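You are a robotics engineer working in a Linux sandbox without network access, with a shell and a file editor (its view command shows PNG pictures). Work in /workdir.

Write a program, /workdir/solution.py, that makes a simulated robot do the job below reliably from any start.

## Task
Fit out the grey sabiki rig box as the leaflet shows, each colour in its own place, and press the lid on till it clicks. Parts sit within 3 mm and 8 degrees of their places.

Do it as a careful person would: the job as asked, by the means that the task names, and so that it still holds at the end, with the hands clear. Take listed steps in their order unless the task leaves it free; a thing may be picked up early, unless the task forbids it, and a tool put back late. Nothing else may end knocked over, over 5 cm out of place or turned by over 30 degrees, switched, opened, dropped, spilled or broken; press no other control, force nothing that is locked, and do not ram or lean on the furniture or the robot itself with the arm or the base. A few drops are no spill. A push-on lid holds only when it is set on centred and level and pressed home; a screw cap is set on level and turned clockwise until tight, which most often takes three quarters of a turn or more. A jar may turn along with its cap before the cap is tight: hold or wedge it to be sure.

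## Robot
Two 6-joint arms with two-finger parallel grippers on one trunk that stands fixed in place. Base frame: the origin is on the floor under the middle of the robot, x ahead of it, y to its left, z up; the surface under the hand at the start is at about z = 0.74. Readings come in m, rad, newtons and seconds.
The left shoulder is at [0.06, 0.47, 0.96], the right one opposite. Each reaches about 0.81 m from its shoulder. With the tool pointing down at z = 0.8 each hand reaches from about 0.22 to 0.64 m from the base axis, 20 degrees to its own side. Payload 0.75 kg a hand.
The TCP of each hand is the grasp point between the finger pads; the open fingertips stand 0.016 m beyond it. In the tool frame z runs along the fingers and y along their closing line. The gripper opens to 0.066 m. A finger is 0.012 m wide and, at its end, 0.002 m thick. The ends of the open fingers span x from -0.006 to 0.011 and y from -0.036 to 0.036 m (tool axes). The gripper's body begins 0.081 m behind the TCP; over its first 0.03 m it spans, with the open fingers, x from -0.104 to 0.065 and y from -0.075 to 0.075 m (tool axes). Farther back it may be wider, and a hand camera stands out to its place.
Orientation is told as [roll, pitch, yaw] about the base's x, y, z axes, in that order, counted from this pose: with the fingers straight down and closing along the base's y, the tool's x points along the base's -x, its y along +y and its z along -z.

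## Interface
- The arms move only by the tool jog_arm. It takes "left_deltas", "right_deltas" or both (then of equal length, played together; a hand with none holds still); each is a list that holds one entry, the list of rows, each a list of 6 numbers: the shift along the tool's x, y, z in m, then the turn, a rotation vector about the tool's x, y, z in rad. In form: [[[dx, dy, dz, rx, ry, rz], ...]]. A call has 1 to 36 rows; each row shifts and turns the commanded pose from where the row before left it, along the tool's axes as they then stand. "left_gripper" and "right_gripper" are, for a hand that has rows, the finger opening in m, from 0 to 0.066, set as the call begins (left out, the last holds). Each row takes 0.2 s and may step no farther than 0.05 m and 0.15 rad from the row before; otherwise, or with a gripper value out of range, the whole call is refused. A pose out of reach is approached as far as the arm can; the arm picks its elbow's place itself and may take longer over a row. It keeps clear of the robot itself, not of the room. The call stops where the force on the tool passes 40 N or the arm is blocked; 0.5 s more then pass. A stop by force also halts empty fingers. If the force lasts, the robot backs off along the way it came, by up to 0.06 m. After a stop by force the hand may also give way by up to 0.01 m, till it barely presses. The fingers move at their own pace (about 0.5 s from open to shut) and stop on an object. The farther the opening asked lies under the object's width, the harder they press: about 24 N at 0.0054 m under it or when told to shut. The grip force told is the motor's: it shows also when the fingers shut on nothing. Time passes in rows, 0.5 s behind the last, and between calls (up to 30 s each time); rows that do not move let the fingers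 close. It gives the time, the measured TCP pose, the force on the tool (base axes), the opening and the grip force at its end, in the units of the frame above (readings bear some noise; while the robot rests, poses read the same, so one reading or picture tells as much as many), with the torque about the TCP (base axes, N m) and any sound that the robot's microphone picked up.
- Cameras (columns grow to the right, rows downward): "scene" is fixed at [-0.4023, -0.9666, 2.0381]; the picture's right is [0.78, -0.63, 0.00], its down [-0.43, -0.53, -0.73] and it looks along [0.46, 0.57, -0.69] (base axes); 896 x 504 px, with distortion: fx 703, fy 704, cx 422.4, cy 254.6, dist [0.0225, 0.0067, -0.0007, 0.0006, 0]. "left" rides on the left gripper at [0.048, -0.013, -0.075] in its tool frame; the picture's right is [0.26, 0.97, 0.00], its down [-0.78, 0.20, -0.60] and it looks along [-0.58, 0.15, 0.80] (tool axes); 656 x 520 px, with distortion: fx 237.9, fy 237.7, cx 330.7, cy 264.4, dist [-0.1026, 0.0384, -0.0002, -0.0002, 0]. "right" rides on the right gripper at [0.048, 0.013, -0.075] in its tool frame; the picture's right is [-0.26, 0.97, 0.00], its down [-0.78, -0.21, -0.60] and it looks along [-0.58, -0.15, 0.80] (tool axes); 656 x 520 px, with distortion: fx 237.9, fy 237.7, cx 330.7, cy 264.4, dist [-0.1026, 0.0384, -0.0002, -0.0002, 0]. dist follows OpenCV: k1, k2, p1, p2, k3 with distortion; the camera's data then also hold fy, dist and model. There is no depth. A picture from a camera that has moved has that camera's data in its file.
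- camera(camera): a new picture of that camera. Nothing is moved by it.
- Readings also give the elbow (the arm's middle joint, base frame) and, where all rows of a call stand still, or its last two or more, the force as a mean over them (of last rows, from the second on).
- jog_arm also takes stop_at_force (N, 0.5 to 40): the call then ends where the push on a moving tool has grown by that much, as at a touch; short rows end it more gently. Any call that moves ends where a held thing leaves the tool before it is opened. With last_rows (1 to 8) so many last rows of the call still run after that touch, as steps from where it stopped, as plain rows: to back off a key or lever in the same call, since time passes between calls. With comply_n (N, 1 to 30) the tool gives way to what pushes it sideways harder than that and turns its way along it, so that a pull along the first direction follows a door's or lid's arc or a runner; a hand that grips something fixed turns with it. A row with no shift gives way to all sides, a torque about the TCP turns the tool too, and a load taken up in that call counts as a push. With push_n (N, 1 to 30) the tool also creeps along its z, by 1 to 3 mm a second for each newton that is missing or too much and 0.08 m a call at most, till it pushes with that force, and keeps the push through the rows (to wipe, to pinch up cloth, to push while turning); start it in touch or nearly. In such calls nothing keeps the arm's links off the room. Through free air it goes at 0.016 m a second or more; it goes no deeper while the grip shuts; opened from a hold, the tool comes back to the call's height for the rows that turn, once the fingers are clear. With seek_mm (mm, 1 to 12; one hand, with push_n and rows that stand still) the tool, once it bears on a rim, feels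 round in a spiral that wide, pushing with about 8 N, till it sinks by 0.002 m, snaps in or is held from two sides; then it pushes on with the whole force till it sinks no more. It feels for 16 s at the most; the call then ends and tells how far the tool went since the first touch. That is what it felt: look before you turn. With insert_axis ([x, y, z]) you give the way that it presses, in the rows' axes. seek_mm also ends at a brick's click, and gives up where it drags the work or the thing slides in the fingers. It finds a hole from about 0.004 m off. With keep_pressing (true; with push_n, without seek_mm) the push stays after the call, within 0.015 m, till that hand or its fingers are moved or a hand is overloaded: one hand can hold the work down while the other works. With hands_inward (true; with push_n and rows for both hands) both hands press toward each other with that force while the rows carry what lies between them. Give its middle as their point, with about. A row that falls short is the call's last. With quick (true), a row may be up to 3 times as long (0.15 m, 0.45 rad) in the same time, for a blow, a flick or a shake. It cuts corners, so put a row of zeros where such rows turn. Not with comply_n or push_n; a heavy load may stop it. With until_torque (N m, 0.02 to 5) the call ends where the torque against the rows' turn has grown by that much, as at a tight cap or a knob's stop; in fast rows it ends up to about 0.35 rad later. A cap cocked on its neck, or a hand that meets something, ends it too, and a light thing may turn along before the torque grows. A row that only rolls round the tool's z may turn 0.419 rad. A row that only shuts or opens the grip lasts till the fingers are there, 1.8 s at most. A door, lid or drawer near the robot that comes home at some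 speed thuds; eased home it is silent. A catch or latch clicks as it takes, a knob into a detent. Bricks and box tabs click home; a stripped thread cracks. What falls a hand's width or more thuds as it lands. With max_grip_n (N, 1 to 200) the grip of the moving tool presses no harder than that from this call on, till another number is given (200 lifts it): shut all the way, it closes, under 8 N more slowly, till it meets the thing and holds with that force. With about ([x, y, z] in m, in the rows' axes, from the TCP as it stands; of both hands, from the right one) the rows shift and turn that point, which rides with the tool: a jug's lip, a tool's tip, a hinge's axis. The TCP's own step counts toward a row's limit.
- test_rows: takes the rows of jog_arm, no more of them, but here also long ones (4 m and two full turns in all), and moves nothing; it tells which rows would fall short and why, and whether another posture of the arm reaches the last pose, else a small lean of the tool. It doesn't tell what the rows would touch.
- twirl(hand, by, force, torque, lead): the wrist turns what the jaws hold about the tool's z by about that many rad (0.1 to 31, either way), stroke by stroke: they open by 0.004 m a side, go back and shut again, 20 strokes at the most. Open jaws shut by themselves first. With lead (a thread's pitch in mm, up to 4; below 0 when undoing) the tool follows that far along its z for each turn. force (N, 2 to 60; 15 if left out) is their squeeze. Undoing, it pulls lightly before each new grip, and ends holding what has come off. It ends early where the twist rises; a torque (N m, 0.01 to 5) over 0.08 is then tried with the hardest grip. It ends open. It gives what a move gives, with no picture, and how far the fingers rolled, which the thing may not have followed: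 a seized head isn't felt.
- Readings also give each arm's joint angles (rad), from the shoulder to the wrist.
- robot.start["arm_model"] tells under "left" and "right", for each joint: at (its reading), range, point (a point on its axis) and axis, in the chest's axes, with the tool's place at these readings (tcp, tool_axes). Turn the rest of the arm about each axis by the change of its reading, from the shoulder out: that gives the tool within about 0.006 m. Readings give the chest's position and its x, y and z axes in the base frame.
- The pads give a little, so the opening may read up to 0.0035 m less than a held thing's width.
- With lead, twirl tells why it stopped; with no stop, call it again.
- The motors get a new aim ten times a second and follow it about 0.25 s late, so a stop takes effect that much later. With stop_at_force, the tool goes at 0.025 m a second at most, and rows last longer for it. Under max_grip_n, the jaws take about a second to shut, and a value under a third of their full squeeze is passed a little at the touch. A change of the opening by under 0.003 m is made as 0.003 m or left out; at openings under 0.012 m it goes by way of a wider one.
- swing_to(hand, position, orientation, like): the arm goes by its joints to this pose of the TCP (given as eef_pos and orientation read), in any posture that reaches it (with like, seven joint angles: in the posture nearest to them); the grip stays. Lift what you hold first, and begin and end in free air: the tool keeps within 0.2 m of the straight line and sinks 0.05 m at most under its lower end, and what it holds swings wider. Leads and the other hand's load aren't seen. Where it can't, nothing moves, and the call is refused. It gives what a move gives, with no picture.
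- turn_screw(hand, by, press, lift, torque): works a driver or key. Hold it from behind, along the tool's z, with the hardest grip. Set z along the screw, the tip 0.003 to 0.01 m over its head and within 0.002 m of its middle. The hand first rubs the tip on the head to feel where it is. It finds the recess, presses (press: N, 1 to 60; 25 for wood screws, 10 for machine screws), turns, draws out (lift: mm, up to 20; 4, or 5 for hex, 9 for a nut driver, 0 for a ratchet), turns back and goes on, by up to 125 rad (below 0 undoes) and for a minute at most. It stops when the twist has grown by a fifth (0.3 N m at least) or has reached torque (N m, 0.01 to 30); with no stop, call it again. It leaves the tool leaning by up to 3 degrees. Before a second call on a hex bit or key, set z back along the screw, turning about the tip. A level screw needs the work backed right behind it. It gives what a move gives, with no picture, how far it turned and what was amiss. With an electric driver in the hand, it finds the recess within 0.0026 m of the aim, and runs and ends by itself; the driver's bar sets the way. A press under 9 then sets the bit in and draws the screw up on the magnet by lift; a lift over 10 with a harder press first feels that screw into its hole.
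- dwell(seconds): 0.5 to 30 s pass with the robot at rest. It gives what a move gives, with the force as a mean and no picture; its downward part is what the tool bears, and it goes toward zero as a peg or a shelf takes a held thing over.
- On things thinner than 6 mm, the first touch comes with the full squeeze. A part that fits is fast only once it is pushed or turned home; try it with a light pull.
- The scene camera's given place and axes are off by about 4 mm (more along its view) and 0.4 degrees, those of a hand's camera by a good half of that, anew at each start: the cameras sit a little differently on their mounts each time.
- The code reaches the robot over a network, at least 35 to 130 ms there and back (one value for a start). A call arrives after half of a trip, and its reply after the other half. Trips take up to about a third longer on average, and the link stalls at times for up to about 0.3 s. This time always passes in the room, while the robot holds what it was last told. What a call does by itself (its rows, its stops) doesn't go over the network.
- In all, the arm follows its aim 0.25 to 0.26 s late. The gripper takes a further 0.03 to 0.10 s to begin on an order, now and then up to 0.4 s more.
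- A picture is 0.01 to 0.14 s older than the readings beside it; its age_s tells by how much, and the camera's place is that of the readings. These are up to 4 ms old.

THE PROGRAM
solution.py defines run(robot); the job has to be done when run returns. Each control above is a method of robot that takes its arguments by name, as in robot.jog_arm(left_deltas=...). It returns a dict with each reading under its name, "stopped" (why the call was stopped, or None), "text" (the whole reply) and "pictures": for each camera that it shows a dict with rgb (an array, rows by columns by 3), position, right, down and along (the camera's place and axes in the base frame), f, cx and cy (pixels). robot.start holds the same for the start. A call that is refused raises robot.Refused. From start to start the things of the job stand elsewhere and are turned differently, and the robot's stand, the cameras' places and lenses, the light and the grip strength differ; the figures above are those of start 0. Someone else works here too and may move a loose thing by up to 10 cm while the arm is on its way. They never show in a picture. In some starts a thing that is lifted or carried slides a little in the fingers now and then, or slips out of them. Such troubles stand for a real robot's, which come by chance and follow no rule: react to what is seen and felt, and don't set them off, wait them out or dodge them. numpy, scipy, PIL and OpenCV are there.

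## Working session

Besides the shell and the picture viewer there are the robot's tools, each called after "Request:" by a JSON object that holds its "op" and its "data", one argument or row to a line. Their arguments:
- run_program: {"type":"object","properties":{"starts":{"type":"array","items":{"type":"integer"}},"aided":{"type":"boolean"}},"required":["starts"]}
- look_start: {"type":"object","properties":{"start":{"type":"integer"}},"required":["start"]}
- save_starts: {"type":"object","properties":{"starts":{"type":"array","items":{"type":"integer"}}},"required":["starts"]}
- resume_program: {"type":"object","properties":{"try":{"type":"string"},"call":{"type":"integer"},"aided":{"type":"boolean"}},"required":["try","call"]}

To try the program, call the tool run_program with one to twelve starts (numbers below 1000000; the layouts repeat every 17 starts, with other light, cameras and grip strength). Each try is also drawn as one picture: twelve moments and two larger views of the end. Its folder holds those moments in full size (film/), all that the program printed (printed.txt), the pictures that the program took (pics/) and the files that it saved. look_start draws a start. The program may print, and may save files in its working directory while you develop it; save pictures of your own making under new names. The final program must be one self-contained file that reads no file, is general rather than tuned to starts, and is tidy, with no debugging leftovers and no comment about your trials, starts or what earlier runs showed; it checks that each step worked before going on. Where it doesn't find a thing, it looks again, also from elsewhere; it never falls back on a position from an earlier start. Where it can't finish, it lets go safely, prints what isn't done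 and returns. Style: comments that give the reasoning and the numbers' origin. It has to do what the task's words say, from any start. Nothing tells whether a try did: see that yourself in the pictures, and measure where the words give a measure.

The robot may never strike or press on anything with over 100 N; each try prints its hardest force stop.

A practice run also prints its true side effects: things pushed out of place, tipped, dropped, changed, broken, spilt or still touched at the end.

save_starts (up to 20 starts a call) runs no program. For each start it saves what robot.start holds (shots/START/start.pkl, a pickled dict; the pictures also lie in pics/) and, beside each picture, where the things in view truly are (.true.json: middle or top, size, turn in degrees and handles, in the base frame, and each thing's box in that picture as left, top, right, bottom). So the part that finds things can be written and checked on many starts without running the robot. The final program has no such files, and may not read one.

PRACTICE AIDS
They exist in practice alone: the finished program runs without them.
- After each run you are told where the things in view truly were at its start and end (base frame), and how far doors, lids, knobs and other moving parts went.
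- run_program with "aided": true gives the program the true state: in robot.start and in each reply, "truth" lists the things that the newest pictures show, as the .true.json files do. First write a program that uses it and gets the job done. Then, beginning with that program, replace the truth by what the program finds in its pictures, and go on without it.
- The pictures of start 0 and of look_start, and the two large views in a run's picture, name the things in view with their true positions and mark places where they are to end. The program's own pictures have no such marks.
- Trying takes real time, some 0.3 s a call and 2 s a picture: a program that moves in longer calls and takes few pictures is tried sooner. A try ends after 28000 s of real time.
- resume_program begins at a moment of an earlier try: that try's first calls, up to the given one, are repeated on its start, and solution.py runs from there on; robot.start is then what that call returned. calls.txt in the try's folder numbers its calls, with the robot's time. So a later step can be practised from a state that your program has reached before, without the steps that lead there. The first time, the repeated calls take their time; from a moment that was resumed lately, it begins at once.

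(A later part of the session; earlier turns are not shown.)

```bash
cd /workdir; cat src/80_bench.py src/85_work.py
```

```text
# ------------------------------------------------------------------ the bench

class Setback(Exception):
    """Something did not go as planned."""


class Bench:
    """What is known of the table and the arms, and the looks and trips that it takes to keep that up."""

    def __init__(self, robot):
        self.robot, self.kit = robot, Body(kit_shape())
        self.parts = [part for group in leaflet_steps() for part in group]
        self.arms = [Arm(robot, side) for side in ("right", "left")]
        self.fixtures, self.ground = [self.kit], None
        self.working = None     # the arm that is out over the board

    def standing(self, *but):
        but += tuple(arm.load for arm in self.arms)
        return [part for part in self.parts if part.pose is not None and part not in but]

    def around(self, *but):
        return self.fixtures + self.standing(*but)

    def terrain(self, *but):
        return Terrain(self.standing(*but), self.ground)

    # -- getting ready

    def picture(self, camera):
        reply = self.robot.camera(camera=camera)
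        for arm in self.arms:
            if arm.side + "_joint angles" in reply:
                arm.read(reply)
        return View(reply["pictures"][camera])

    def fit_mount(self, arm):
        """Find where the camera sits on the hand from the outline of the fingers, wide open and nearly shut."""
        cov = spread(2.2, 0.2)      # the makers' figures
        for opening in (20, WIDE_OPEN):
            arm.set_fingers(opening)
            view = self.picture(arm.side)
            view.pose = arm.mount
            match = fit_camera(view, arm.fingers(np.eye(4)), [], arm.mount, cov)
            if match.score > 0.4:
                arm.mount, cov = match.pose, match.cov

    def get_ready(self):
        view = View(self.robot.start["pictures"]["scene"])
        for arm in self.arms:
            arm.swing(arm.parked)
        kit_in_base = locate_kit(view, self.kit)
        if kit_in_base is None:
            view = self.picture("scene")
            kit_in_base = locate_kit(view, self.kit)
        if kit_in_base is None:
            raise Setback("the box is not to be seen")
        easel = locate_easel(view, self.kit)
        self.fixtures += [easel] if easel else []
        self.ground = Terrain(self.fixtures)
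        for arm in self.arms:
            self.fit_mount(arm)
            arm.calibration = Calibration(arm.links, kit_in_base, arm.q)

    # -- looking

    def look(self, arm):
        """A picture of the hand's camera, placed by the kit in it. The arm's calibration learns from it."""
        view = self.picture(arm.side)
        trials = []
        for doubt in (0, 0.1, 0.4):
            calibration = copy.copy(arm.calibration)
            calibration.loosen(doubt)
            tool = calibration.tool(arm.q)
            view.pose = tool @ arm.mount
            match = fit_camera(view, [self.kit], self.around()[1:], tool, calibration.spread(arm.q), arm.carried(tool))
            trials.append((match.score - 0.08 * len(trials), match, calibration))
            if match.score > 0.5:
                break
        _, match, calibration = max(trials, key=lambda trial: trial[0])
        view.score = match.score
        if match.score > 0.3:
            calibration.learn(arm.q, match)
            arm.calibration = calibration
            arm.q = calibration.joints(match.pose)      # finer than the joints read
        view.pose, view.hand = arm.tool @ arm.mount, arm.carried(arm.tool)
        return view

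    def see(self, view, part, *covs):
        """Bring a part's pose up to date. A wider covariance has to earn its place by a better match."""
        best, bar = None, part.least_score
        for cov in covs:
            match = fit_body(view, part, self.around(part), cov, view.hand)
            if match.score > bar and match.count >= 20:
                best, bar = match, match.score + 0.06
        if best:
            part.pose = best.pose
        return best is not None

    def see_load(self, arm, view):
        """Bring the pose of the part in the fingers up to date: the pads leave it free only in their own plane."""
        tool = arm.tool
        body = Body(arm.load.shape, tool @ arm.in_hand)
        lever = body.pose[:3, 3] - carry(tool, PAD)
        best, bar = None, arm.load.least_score
        for shift, angle in (((0.6, 0.3, 0.6), (0.7, 1.5, 0.7)), ((4, 0.4, 4), (1, 8, 1))):
            match = fit_body(view, body, self.around(), spread(shift, angle, tool, lever), arm.fingers(tool))
            if match.score > bar and match.count >= 15:
                best, bar = match, match.score + 0.06
        if best:
            arm.in_hand = inverse(tool) @ best.pose
            view.hand = arm.carried(tool)
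        return best is not None

    # -- trips

    def travel(self, arm, goal, opening=None):
        """Go up, across above everything, and down to a pose of the tool."""
        if self.working not in (None, arm):
            self.park()
        self.working = arm
        points = np.vstack([BODY_POINTS, finger_points(max(arm.gap, opening or 0), 0)]
                           + ([carry(arm.in_hand, arm.load.shape.points[::4])] if arm.load else []))
        start, terrain = arm.tool, self.terrain()
        q_from, q_to = arm.calibration.joints(np.array([start, goal]))
        distance = np.linalg.norm((goal - start)[:2, 3])
        # The bearing goes the way of the joints, so that the wrist never meets its stops.
        shares = np.r_[0, eased(int(max(distance / 32, np.abs(q_to - q_from).max() / 0.11)) + 2)]
        path = np.array([pose(start[:3, 3] + share * (goal - start)[:3, 3],
                              arm.calibration.tool(q_from + share * (q_to - q_from))[:3, :3]) for share in shares])
        path[0], path[-1] = start, goal
        lifts = (8 - terrain.room(path, points, 9)).clip(0)
        if distance > 25:
            lifts = np.maximum(lifts, [TRAVEL_Z - carry(tool, points)[:, 2].min() for tool in path])
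        heights = path[:, 2, 3] + lifts
        # One crest and no dips, since the arm cuts corners.
        heights = np.minimum(np.maximum.accumulate(heights), np.maximum.accumulate(heights[::-1])[::-1])
        heights = np.maximum(heights, np.maximum(np.r_[heights[1:], 0], np.r_[0, heights[:-1]]))
        path[:, 2, 3] = heights
        self.check(arm, arm.follow(upright_leg(start, path[0]) + list(path[1:]) + upright_leg(path[-1], goal), opening=opening))

    def check(self, arm, stopped):
        if arm.load and arm.gap < arm.held_gap - 1.5:
            arm.load.pose, arm.load = None, None
            raise Setback("it slipped out of the fingers")
        if stopped:
            raise Setback(stopped)

    def park(self):
        arm = self.working
        if arm is not None:
            self.travel(arm, arm.calibration.tool(arm.parked))
            self.working = None

    def look_at(self, arm, spot, distance):
        """A view with the spot in the upper part of the picture, which the fingers leave free; None if out of reach."""
        for lean in range(0, 50, 5):
            tool = pose(spot, rotation(-lean * DEG * Y) @ TOOL_DOWN) @ pose(-arm.mount[:3, 3] * [1, 1, 0] - distance * Z)
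            if posture_cost(arm, tool[None])[0] < 0.1 and tool[0, 3] < 20:
                self.travel(arm, tool, WIDE_OPEN)
                return self.look(arm)
        return None

    def sort_winders(self, view):
        """Tell which winder stands where in their stand, by the colours of their flanges."""
        winders = [part for part in self.parts if "winder" in part.name]
        for winder, home in zip(winders, winders[0].homes):
            winder.pose = home.pose
        tints = Tints(view, self.around())
        pixels = np.stack(np.meshgrid(*(np.arange(0, size, 2) for size in view.size)), -1).reshape(-1, 2)
        _, colour, owner = cast(winders + self.fixtures + view.hand, view.eye, view.rays(pixels))
        flanges = [pixels[(owner == i) & (unit(colour) @ unit(winder.colour) > 0.999)] for i, winder in enumerate(winders)]
        if min(map(len, flanges)) < 10:
            return False
        votes = np.array([[lookup(like, flange).mean() for flange in flanges]
                          for like in (tints.like(winder.colour) for winder in winders)])
        self.votes = votes
        for winder, slot in zip(winders, linear_sum_assignment(-np.log(votes))[1]):
            winder.pose = winder.homes[slot].pose
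        return True

    def survey(self):
        for part in self.parts:
            if len(part.homes) == 1:
                part.pose = part.homes[0].pose
        right, left = self.arms
        views = [self.look_at(left, (x, y, 0), distance) for x, y, distance in ((-100, 200, 220), (STAND_X, 250, 130))]
        self.sort_winders(views[-1])
        views += [self.look_at(right, (x, y, 0), 220) for x, y in ((-135, -250), (0, -250), (125, -220), (110, -30), (-125, 0))]
        self.views = views


def upright_leg(start, end):
    """Poses on a straight way up or down, at about 15 mm a row."""
    rise = end[2, 3] - start[2, 3]
    return [raised(start, share * rise) for share in eased(int(abs(rise) / 15) + 1)] + [end] if abs(rise) > 0.5 else []
# ------------------------------------------------------------------ taking and placing

def in_place(part):
    """Within the task's 3 mm and 8 degrees, less what the camera may be off."""
    if part.pose is None:
        return False
    distance, angle = part.error(part.pose, part.place)
    return distance < 2.6 and angle < 6.5


def clear_of(terrain, tool, opening, height):
    """The tool's pose raised till the fingers stand this high over all that is near them."""
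    return raised(tool, max(height - terrain.room(tool[None], finger_points(opening, 0), 5)[0], 0))


def approach(bench, part):
    """Bring open fingers just above a grip on the part. Returns the route, the arm and the grip's number."""
    choice = None
    for _ in range(6):
        if part.pose is None:
            bench.find(part)
        route = Route(part, bench.arms, bench.terrain(part))
        choice = route.pick(choice)
        if choice is None:
            raise Setback("the fingers have no room around it")
        arm, grip = choice
        for height in (28, 5):
            planned = part.pose
            goal = planned @ part.grips[grip]
            opening = rate(arm, route.terrain, goal[None], part.widths[grip])[1][0]
            if not opening:
                break
            above = clear_of(bench.terrain(), goal, opening, height)
            if height > 10:
                bench.travel(arm, above, opening)
            else:
                bench.check(arm, arm.shift(above, opening=opening))
                arm.settle(above, TIPS, 1.0)
            view = bench.look(arm)
            if not bench.see(view, part, resting(1.5, 2, 1), resting(6, 10, 3, 1)):
                part.pose = None
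                bench.find(part, view)
                break
            distance, angle = part.error(part.pose, planned)
            if distance > height / 2 or angle > height:
                break
        else:
            return route, arm, grip
    raise Setback("it is never where it was last seen")


def take(bench, part):
    route, arm, grip = approach(bench, part)
    goal, width = part.pose @ part.grips[grip], part.widths[grip]
    above = raised(goal, arm.tool[2, 3] - goal[2, 3])
    arm.settle(above, TIPS, max((arm.gap - width) / 8, 0.6))
    bench.check(arm, arm.shift(goal, pace=6, touching=True))
    arm.settle(goal, TIPS, 1.2, tries=2)
    if arm.miss(goal, TIPS)[1] > 4:
        raise Setback("a finger came down on something")
    opening = arm.gap
    arm.set_fingers(0, max_grip_n=part.squeeze)
    if not width - 4.5 < arm.gap < width + 2.5 or arm.gap < 0.6:
        gap = arm.gap
        arm.set_fingers(opening)
        raise Setback(f"the fingers shut to {gap:.1f} mm on {width:.1f} mm")

    # The pads centre the part and square it up; along them it stays as the picture shows it.
    view = bench.look(arm)
    bench.see(view, part, resting(1.5, 3, 2))
    slid = inverse(arm.tool) @ part.pose @ part.grips[grip] @ pose(PAD)
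    in_plane = pose(slid[:3, 3] * [1, 0, 1], rotation(rotvec(slid) * Y))
    arm.load, arm.width, arm.held_gap = part, width, arm.gap
    arm.in_hand = in_plane @ pose(-PAD) @ inverse(part.grips[grip])
    bench.check(arm, arm.shift(raised(arm.tool, 18), pace=5, touching=True))
    return route, arm


class Setting:
    """Sets the part that an arm holds into a berth."""

    def __init__(self, bench, arm, route, berth, final):
        self.bench, self.arm, self.route, self.berth, self.part = bench, arm, route, berth, arm.load
        self.host = self.part.host if final else None
        self.spare = self.part.spare if final else 0
        self.seat = inverse(self.host.pose) @ berth.pose if self.host else berth.pose
        self.in_hand = arm.in_hand

    @property
    def target(self):
        """The berth's pose; a round part keeps the spin that it has."""
        target = self.host.pose @ self.seat if self.host else self.seat
        return self.part.twin_nearest(target, self.arm.tool @ self.arm.in_hand)

    def tool_at(self, offset):
        return nudged(self.target, offset) @ inverse(self.arm.in_hand)

    @property
    def points(self):
        """The corners of the part's underside, in tool axes."""
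        corners = self.part.half * np.array(list(itertools.product((-1, 1), repeat=3)))
        return carry(self.arm.in_hand, corners[np.argsort(corners @ self.target[2, :3])[:4]])

    def look(self):
        """Returns False if the part has slid so far that the plan has to be made anew."""
        view = self.bench.look(self.arm)
        self.bench.see_load(self.arm, view)
        if self.host:
            self.bench.see(view, self.host, resting(0.5, 0.5, 0.3, 0.2))
        distance, angle = self.part.error(self.arm.in_hand, self.in_hand)
        return distance < 4 and angle < 6

    def line_up(self):
        arm = self.arm
        self.bench.travel(arm, nudged(self.berth.pose, self.berth.aims[0] + step(z=14)) @ inverse(arm.in_hand))
        if not self.look():
            return False
        for aim in self.berth.aims:
            for _ in range(5):
                arm.settle(self.tool_at(aim), self.points, 0.45)
                self.bench.check(arm, None)
                if not self.look():
                    return False
                sideways, height = arm.miss(self.tool_at(aim), self.points)
                if sideways < self.part.slack and height < 2:
                    break
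        return True

    def slide(self, offset):
        """Go down to a step of the way in. Returns False if the part stays sitting on something."""
        arm = self.arm
        for push in (0, 2.5, 5):
            self.bench.check(arm, arm.shift(self.tool_at(offset + step(z=-push)), self.points, pace=3, touching=True))
            if (carry(arm.tool, self.points) - carry(self.tool_at(offset), self.points))[:, 2].mean() < 1.8:
                return True
        return False

    def lowest(self):
        """How low the fingers can take the part, and how far they can open there."""
        for height in np.r_[-0.5, np.arange(0.5, self.spare + 1)]:
            tool = self.tool_at(step(z=max(height, 0)))
            opening = rate(self.arm, self.route.terrain, tool[None], self.arm.width)[1][0]
            if opening:
                return height, opening
        return self.spare - 0.5, opening_for(self.arm.width, FITS[-1][0])

    def go_in(self):
        height, self.opening = self.lowest()
        slides = [offset for offset in self.berth.slides if offset[2] > height + 2]
        if all(self.slide(offset) for offset in slides + [step(z=height)]):
            return True
        self.bench.check(self.arm, self.arm.shift(self.tool_at(self.berth.aims[-1] + step(z=3)), pace=5, touching=True))
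        return False

    def let_go(self):
        arm, part, bench = self.arm, self.part, self.bench
        part.pose = self.target
        arm.set_fingers(self.opening)
        arm.load = None
        bench.check(arm, arm.shift(clear_of(bench.terrain(), arm.tool, self.opening, 15), pace=6, touching=True))
        view = bench.look(arm)
        if not bench.see(view, part, resting(1, 1.5, 1.5, 1), spread(4, 8)):
            part.pose = None


def put(bench, arm, route):
    for _ in range(5):
        choice = route.berth_for(arm, arm.in_hand, arm.width)
        if choice is None:
            break
        setting = Setting(bench, arm, route, *choice)
        if setting.line_up() and setting.go_in():
            setting.let_go()
            return
    raise Setback("it does not go in")


def fit(bench, part):
    """Bring a part to its place. Returns whether it is seen to be there."""
    for _ in range(6):
        if in_place(part):
            return True
        try:
            route, arm = take(bench, part)
            put(bench, arm, route)
        except Setback as setback:
            print(f"{part.name}: {setback}")
            if any(arm.load for arm in bench.arms):
                raise
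    return in_place(part)


def run(robot):
    bench = Bench(robot)
    bench.get_ready()
    bench.survey()
    for part in bench.parts:
        fit(bench, part)
    bench.park()
```

```bash
cd /workdir; cat dev/hooks.py dev/e2.py dev/lib.py dev/build.py dev/armdata.py dev/fake.py; ls runs; nproc; free -g
```

```text
# ================================================================== development only
import pickle as _pk, time as _tm, traceback as _tb
np.set_printoptions(suppress=True, linewidth=220, precision=2)
_LOG = open('log.txt', 'w'); _REC = {'looks': [], 'sends': []}; _ST = {'n': 0, 't': 0, 'truth': {}, 'bench': None}
def log(*a):
    print('%4d %6.1f' % (_ST['n'], _ST['t']), *a, file=_LOG, flush=True)
def _dump():
    _pk.dump(_REC, open('rec.pkl', 'wb'))
def _fmt(d): return '(%s | %s)' % (' '.join('%.1f' % x for x in d[:3]), ' '.join('%.1f' % x for x in d[3:] / DEG))
class _Proxy:
    def __init__(s, r):
        s._r = r; s.start = r.start; s.Refused = r.Refused; s._see(r.start)
    def _see(s, rep):
        _ST['t'] = rep.get('t', _ST['t'])
        tr = rep.get('truth') or []
        for t in (tr['things'] if isinstance(tr, dict) else tr):
            _ST['truth'][t['name']] = t
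    def __getattr__(s, k):
        def f(**kw):
            rep = getattr(s._r, k)(**kw); _ST['n'] += 1; s._see(rep)
            if rep.get('stopped'): log('STOPPED', rep['stopped'])
            if k not in _ST: _ST[k] = 1; log('first', k, list(rep), rep.get('text'))
            for line in rep.get('text', '').split('\n'):
                if any(w in line for w in ('sound', 'click', 'thud', 'heard', 'crack')): log('SOUND', line)
            return rep
        return f
def _wrap(cls, name, after):
    old = getattr(cls, name) if cls else globals()[name]
    def new(*a, **k):
        r = old(*a, **k); after(r, *a, **k); return r
    if cls: setattr(cls, name, new)
    else: globals()[name] = new
_send = Arm.send
def _send2(s, aims, opening=None, **o):
    q0, a0, t0 = s.q.copy(), s.aim.copy(), _ST['t']
    r = _send(s, aims, opening, **o)
    _REC['sends'].append(dict(n=_ST['n'], side=s.side, q0=q0, a0=a0, aims=np.array(aims), q=s.q.copy(), sag=s.sag.copy(), t0=t0, t=_ST['t'], o=o, opening=opening, load=s.load and s.load.name,
                              reply={k: v for k, v in s.reply.items() if k not in ('pictures', 'truth')}))
    return r
Arm.send = _send2
def _after_shift(r, s, goal, *a, **k):
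    log('    shift', s.side[0], 'at', s.tool[:3, 3].round(1), 'off', _fmt(difference(s.tool, goal)), 'lag', (1e3 * (s.q - s.links.joints(s.aim))).round().astype(int), 'F', s.reply[s.side + '_force'], 'T' if k.get('touching') else '')
_wrap(Arm, 'shift', _after_shift)
_wrap(Arm, 'set_fingers', lambda r, s, o, **k: log('    fingers', s.side[0], '%.1f -> %.1f' % (o, s.gap), 'N', s.reply[s.side + '_finger_force'], k))
_wrap(Bench, 'travel', lambda r, b, s, goal, *a, **k: log('  travel', s.side[0], goal[:3, 3].round(), 'z', goal[:3, 2], 'q', s.q, 'off', _fmt(difference(s.tool, goal)), 'gap %.1f' % s.gap))
_look = Bench.look
def _look2(b, arm):
    T0 = arm.tool; v = _look(b, arm)
    log('   look', arm.side[0], 'score %.2f' % v.score, 'news', _fmt(difference(arm.tool, T0)))
    v.rec = dict(n=_ST['n'], side=arm.side, pose=v.pose, tool=arm.tool, gap=arm.gap, load=arm.load and arm.load.name, in_hand=arm.in_hand, score=v.score,
                 parts=[(p.name, p.pose) for p in b.parts], easel=[f.pose for f in b.fixtures[1:]], mount=arm.mount, q=arm.q.copy())
    _REC['looks'].append(v.rec)
    return v
Bench.look = _look2
_fb = fit_body; _FB = []
def fit_body(*a, **k):
    m = _fb(*a, **k); _FB.append('%.2f/%d' % (m.score, m.count)); return m
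_see = Bench.see
def _see2(b, v, p, *c, **k):
    P = p.pose; _FB.clear(); r = _see(b, v, p, *c, **k)
    log('   see', p.name, r, *_FB, 'moved', _fmt(difference(p.pose, P)), 'at', p.pose[:3, 3].round(1))
    if hasattr(v, 'rec'): v.rec['parts'] = [(p.name, p.pose) for p in b.parts]
    return r
Bench.see = _see2
_sl = Bench.see_load
def _sl2(b, arm, v):
    P = arm.in_hand; _FB.clear(); r = _sl(b, arm, v)
    log('   load', r, *_FB, 'moved(tool)', _fmt(difference(arm.in_hand, P)), 'at', (arm.tool @ arm.in_hand)[:3, 3].round(1)); v.rec['in_hand'] = arm.in_hand
    return r
Bench.see_load = _sl2
_wrap(Bench, 'fit_mount', lambda r, b, arm: log('mount', arm.side, arm.mount[:3, 3]))
_wrap(Bench, 'sort_winders', lambda r, b, v: log('winders', r, [(p.name[:3], int(p.pose[1, 3])) for p in b.parts if 'winder' in p.name]))
_wrap(Route, 'pick', lambda r, s, *a: log(' pick', s.part.name, r and (r[0].side, r[1], s.part.widths[r[1]]), 'cost %.2f' % s.cost))
_wrap(Route, 'berth_for', lambda r, s, *a: log(' berth', r and (r[0].pose[:3, 3].round(1), r[1])))
_wrap(Setting, 'slide', lambda r, s, o, *a, **k: log('   slide', _fmt(o), r, 'part off', _fmt(difference(s.arm.tool @ s.arm.in_hand, s.target))))
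_wrap(Setting, 'line_up', lambda r, s: log('  lined up', r, 'part off', _fmt(difference(s.arm.tool @ s.arm.in_hand, s.target))))
def _after_fit(r, b, p, *a):
    log('== FIT', p.name, r, None if p.pose is None else _fmt(difference(p.pose, p.twin_nearest(p.place, p.pose)))); _dump()
_wrap(None, 'fit', _after_fit)
_print = print
def print(*a, **k):
    _print(*a, **k)
    if 'file' not in k: log('PRINT', *a)
def true_find(b, part, view=None):
    T = _ST['truth']
    if part.name == 'lid': part.pose = pose((-25, -255, 23)); return
    if part.name not in T: raise Setback('no truth')
    ref = _ST['origin']; t = T[part.name]
    R = rotation(Z * (t['yaw'] + 90) * DEG)
    if t['tilt'] > 45: R = rotation(Z * t['yaw'] * DEG) @ rotation(X * np.pi / 2)
    part.pose = pose(1000 * np.array(t['centre']) - ref, R)
_run = run
def run(robot):
    robot = _Proxy(robot)
    key = tuple(robot.start['left_eef_pos']); st = _STARTS.get(key); _ST['start'] = st
    if st is not None: _ST['origin'] = np.array([480 + 50 * (st == 15), 10 - 50 * (st == 0) + 50 * (st in (1, 8, 10, 15)), 758.])
    try:
        globals().get('experiment', _run)(robot)
    except Exception:
        log(_tb.format_exc()); _print(_tb.format_exc()[-600:])
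    finally:
        log('END'); _dump()
Bench.find=true_find
PLAN={13:['sinker rack','16 mm sinker'],1:['long divider'],2:['short divider'],5:['snap carton','pink bead tube'],6:['red winder','green winder'],7:['lid'],
      0:['sinker rack'],3:['pink bead tube'],4:['snap carton'],14:['purple winder'],15:['long divider'],16:['lid']}
def experiment(robot):
    b=Bench(robot);b.get_ready();b.survey()
    for p in b.parts:
        if p.pose is None:
            try: b.find(p)
            except Setback: log('no truth',p.name)
    for p in b.parts:
        if p.name in PLAN.get(_ST['start'],[]): fit(b,p)
    b.park()
import os
os.environ['OMP_NUM_THREADS']='1';os.environ['OPENBLAS_NUM_THREADS']='1'
import sys,pickle,json,glob,time
for f in sorted(glob.glob('/workdir/src/*.py')): exec(compile(open(f).read(),f,'exec'))
np.set_printoptions(suppress=True,linewidth=200,precision=2)
def draw(view,edges,sc=2,g=0.7,im=None,col=(0,255,0)):
    if im is None: im=(cv2.resize(view.rgb[:,:,::-1]/255,None,fx=sc,fy=sc,interpolation=cv2.INTER_CUBIC).clip(0,1)**g*255).astype(np.uint8)
    for u in view.pixels(edges.points): 
        x,y=np.round((u+.5)*sc-.5).astype(int);im[max(y,0):y+min(sc,2),max(x,0):x+min(sc,2)]=col
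    return im
def truth(st):
    seen={}
    for c in ['scene','right','left']:
        for t in json.load(open(f'/workdir/shots/{st}/pics/000_{c}.true.json'))['things']: seen[(t['name'],tuple(t['centre']))]=t
    return list(seen.values())
def origin(st):
    st%=17;return np.array([480+50*(st==15),10-50*(st==0)+50*(st in(1,8,10,15)),758.])
def start(st): return pickle.load(open(f'/workdir/shots/{st}/start.pkl','rb'))
def sheet(ims,cols,out='/workdir/tmp/a.png'):
    h=max(i.shape[0] for i in ims);w=max(i.shape[1] for i in ims)
    ims=[cv2.copyMakeBorder(i,0,h-i.shape[0],0,w-i.shape[1],0) for i in ims]
    while len(ims)%cols: ims.append(np.zeros_like(ims[0]))
    cv2.imwrite(out,np.vstack([np.hstack(ims[i:i+cols]) for i in range(0,len(ims),cols)]))
import sys,glob,pickle
src=''.join(open(f).read().rstrip('\n')+'\n\n\n' for f in sorted(glob.glob('/workdir/src/*.py'))).rstrip('\n')+'\n'
if len(sys.argv)>1:
    S={tuple(pickle.load(open(f'/workdir/shots/{i}/start.pkl','rb'))['left_eef_pos']):i for i in range(17)}
    src+=f'\n_STARTS={S!r}\n'+open('/workdir/dev/hooks.py').read()
    for f in sys.argv[2:]: src+='\n'+open(f).read()
open('/workdir/solution.py','w').write(src);compile(src,'solution.py','exec');print(len(src.split('\n')),'lines')
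exec(open('dev/lib.py').read())
def jac(l,q):
    T=l.forward(q);return np.array([difference(l.forward(q+1e-6*e),T) for e in np.eye(6)]).T/1e-6*np.array([1e-3]*3+[1]*3)[:,None]
@functools.cache
def prep(run,st):
    R=pickle.load(open(f'runs/{run}_start{st}/rec.pkl','rb'));S=start(st%17);L={h:Linkage(S,h) for h in('left','right')};D=R['sends']
    for r in D:
        h=r['side'];l=r['l']=L[h];r['c0']=l.joints(r['a0']);r['c']=l.joints(r['aims']);r['st']=st
        r['J']=jac(l,r['q']);r['qr']=np.array(r['reply'][h+'_joint angles'])[JOINTS]
        r['lag']=(r['qr']-r['c'][-1])*1e3;r['turn']=1e3*np.linalg.norm(difference(r['aims'][-1],r['a0'])[3:])
    return D
# crude stand-in for the simulator: play model, no contacts
import os,sys
os.environ['OMP_NUM_THREADS']='1'
st=int(sys.argv[1]);os.makedirs('/workdir/tmp/fake/pics',exist_ok=True);os.chdir('/workdir/tmp/fake')
exec(compile(open('/workdir/solution.py').read(),'/workdir/solution.py','exec'))
import json,pickle
def truth(st):
    seen={}
    for c in ['scene','right','left']:
        for t in json.load(open(f'/workdir/shots/{st}/pics/000_{c}.true.json'))['things']: seen[t['name']]=t
    return list(seen.values())
class Fake:
    class Refused(Exception): pass
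    def __init__(s):
        s.start=pickle.load(open(f'/workdir/shots/{st}/start.pkl','rb'));s.start['truth']=truth(st);s.t=0;s.n=0
        o=np.array([480+50*(st==15),10-50*(st==0)+50*(st in(1,8,10,15)),758.]);s.A={};rng=np.random.default_rng(1)
        for h in('left','right'):
            a=Arm(s,h);a.calibration=c=Calibration(a.links,pose(o),a.q);c.errors=rng.multivariate_normal(np.zeros(18),c.cov*.5);a.sag=a.sag+rng.normal(size=6)*.002;s.A[h]=a
        s.kit=Body(kit_shape());s.P=[p for g in leaflet_steps() for p in g];T={t['name']:t for t in s.start['truth']}
        for p in s.P:
            if p.name=='lid': p.pose=pose((-25,-255,23))
            elif 'winder' in p.name: p.pose=p.homes[['yellow','blue','red','purple','green','orange','teal'].index(p.name.split()[0])].pose
            elif p.homes: p.pose=p.homes[0].pose
            else:
                t=T[p.name];R=rotation(Z*(t['yaw']+90)*DEG)
                if t['tilt']>45: R=rotation(Z*t['yaw']*DEG)@rotation(X*np.pi/2)
                p.pose=pose(np.array(t['centre'])*1000-o,R)
    def rep(s):
        r=dict(t=s.t,stopped=None,text='');s.n+=1
        for h,a in s.A.items():
            r[h+'_joint angles']=np.insert(np.round(a.q/.0015)*.0015,2,0).tolist();r[h+'_finger_gap']=a.gap/1000;r[h+'_force']=[0,0,0];r[h+'_finger_force']=0
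        return r
    def go(s,a):
        c=a.links.joints(a.aim)+a.sag;a.q=a.q.clip(c-a.PLAY*.9,c+a.PLAY*.9)
        if a.load: a.load.pose=a.tool@a.in_hand
    def swing_to(s,hand,position,orientation,like):
        a=s.A[hand];a.aim=pose(1000*np.array(position),Rotation.from_euler('xyz',orientation).as_matrix()@TOOL_DOWN);s.go(a);s.t+=2;return s.rep()
    def jog_arm(s,**k):
        h='left' if 'left_deltas' in k else 'right';a=s.A[h];g=k.get(h+'_gripper');rows=np.array(k[h+'_deltas'][0])
        assert 1<=len(rows)<=36 and np.linalg.norm(rows[:,:3],axis=1).max()<=.05 and np.linalg.norm(rows[:,3:],axis=1).max()<=.15
        if g is not None:
            a.gap=g*1000
            if g==0:
                ln=np.linspace(-30,30,301)
                for p in s.P:
                    pts=carry(inverse(p.pose)@a.tool,PAD+ln[:,None]*Y);ins=np.zeros(301,bool)
                    for so in p.shape.solids: ins|=(pts@so.normals.T<so.offsets).all(1)
                    if ins[130:170].any():
                        a.gap=np.ptp(ln[ins])-1;p.pose=pose(-a.tool[:3,1]*ln[ins].mean())@p.pose;a.load=p;a.in_hand=inverse(a.tool)@p.pose;break
            elif a.load: log('FAKE released',a.load.name,_fmt(difference(a.load.pose,a.load.twin_nearest(a.load.place,a.load.pose))));a.load.pose[2,3]-=np.clip(a.load.pose[2,3]-a.load.place[2,3],-8,8)*(a.load.error(a.load.pose,a.load.place)[0]<9);a.load=None
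        for r in rows:
            a.aim=a.aim@pose(r[:3]*1000,rotation(r[3:]));s.go(a);s.t+=.2
        s.t+=.6;return s.rep()
    def camera(s,camera):
        r=s.rep();pic=dict(s.start['pictures'][camera])
        if camera!='scene':
            a=s.A[camera];v=View(pic);v.pose=a.tool@a.mount
            if not hasattr(a,'rays'): v0=View(pic);v0.pose=np.eye(4);a.rays=v0.rays(np.stack(np.meshgrid(np.arange(328)*2+.5,np.arange(260)*2+.5),-1).reshape(-1,2))
            col=cast([s.kit]+s.P+a.fingers(a.tool),v.eye,a.rays@v.pose[:3,:3].T)[1].reshape(260,328,3)
            pic['rgb']=cv2.resize(col,(656,520)).clip(0,255).astype(np.uint8);cv2.imwrite('pics/%03d_%s.png'%(s.n,camera),pic['rgb'][:,:,::-1])
        r['pictures']={camera:pic};return r
run(Fake())
002_start1
003_start5
004_start13
004_start16
004_start2
004_start5
005_start13
005_start16
006_start13
006_start16
007_start13
008_start13
009_start0
009_start1
009_start13
009_start14
009_start15
009_start16
009_start2
009_start3
009_start4
009_start5
009_start6
009_start7
2
               total        used        free      shared  buff/cache   available
Mem:               3           0           3           0           0           3
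Swap:              0           0           0
```

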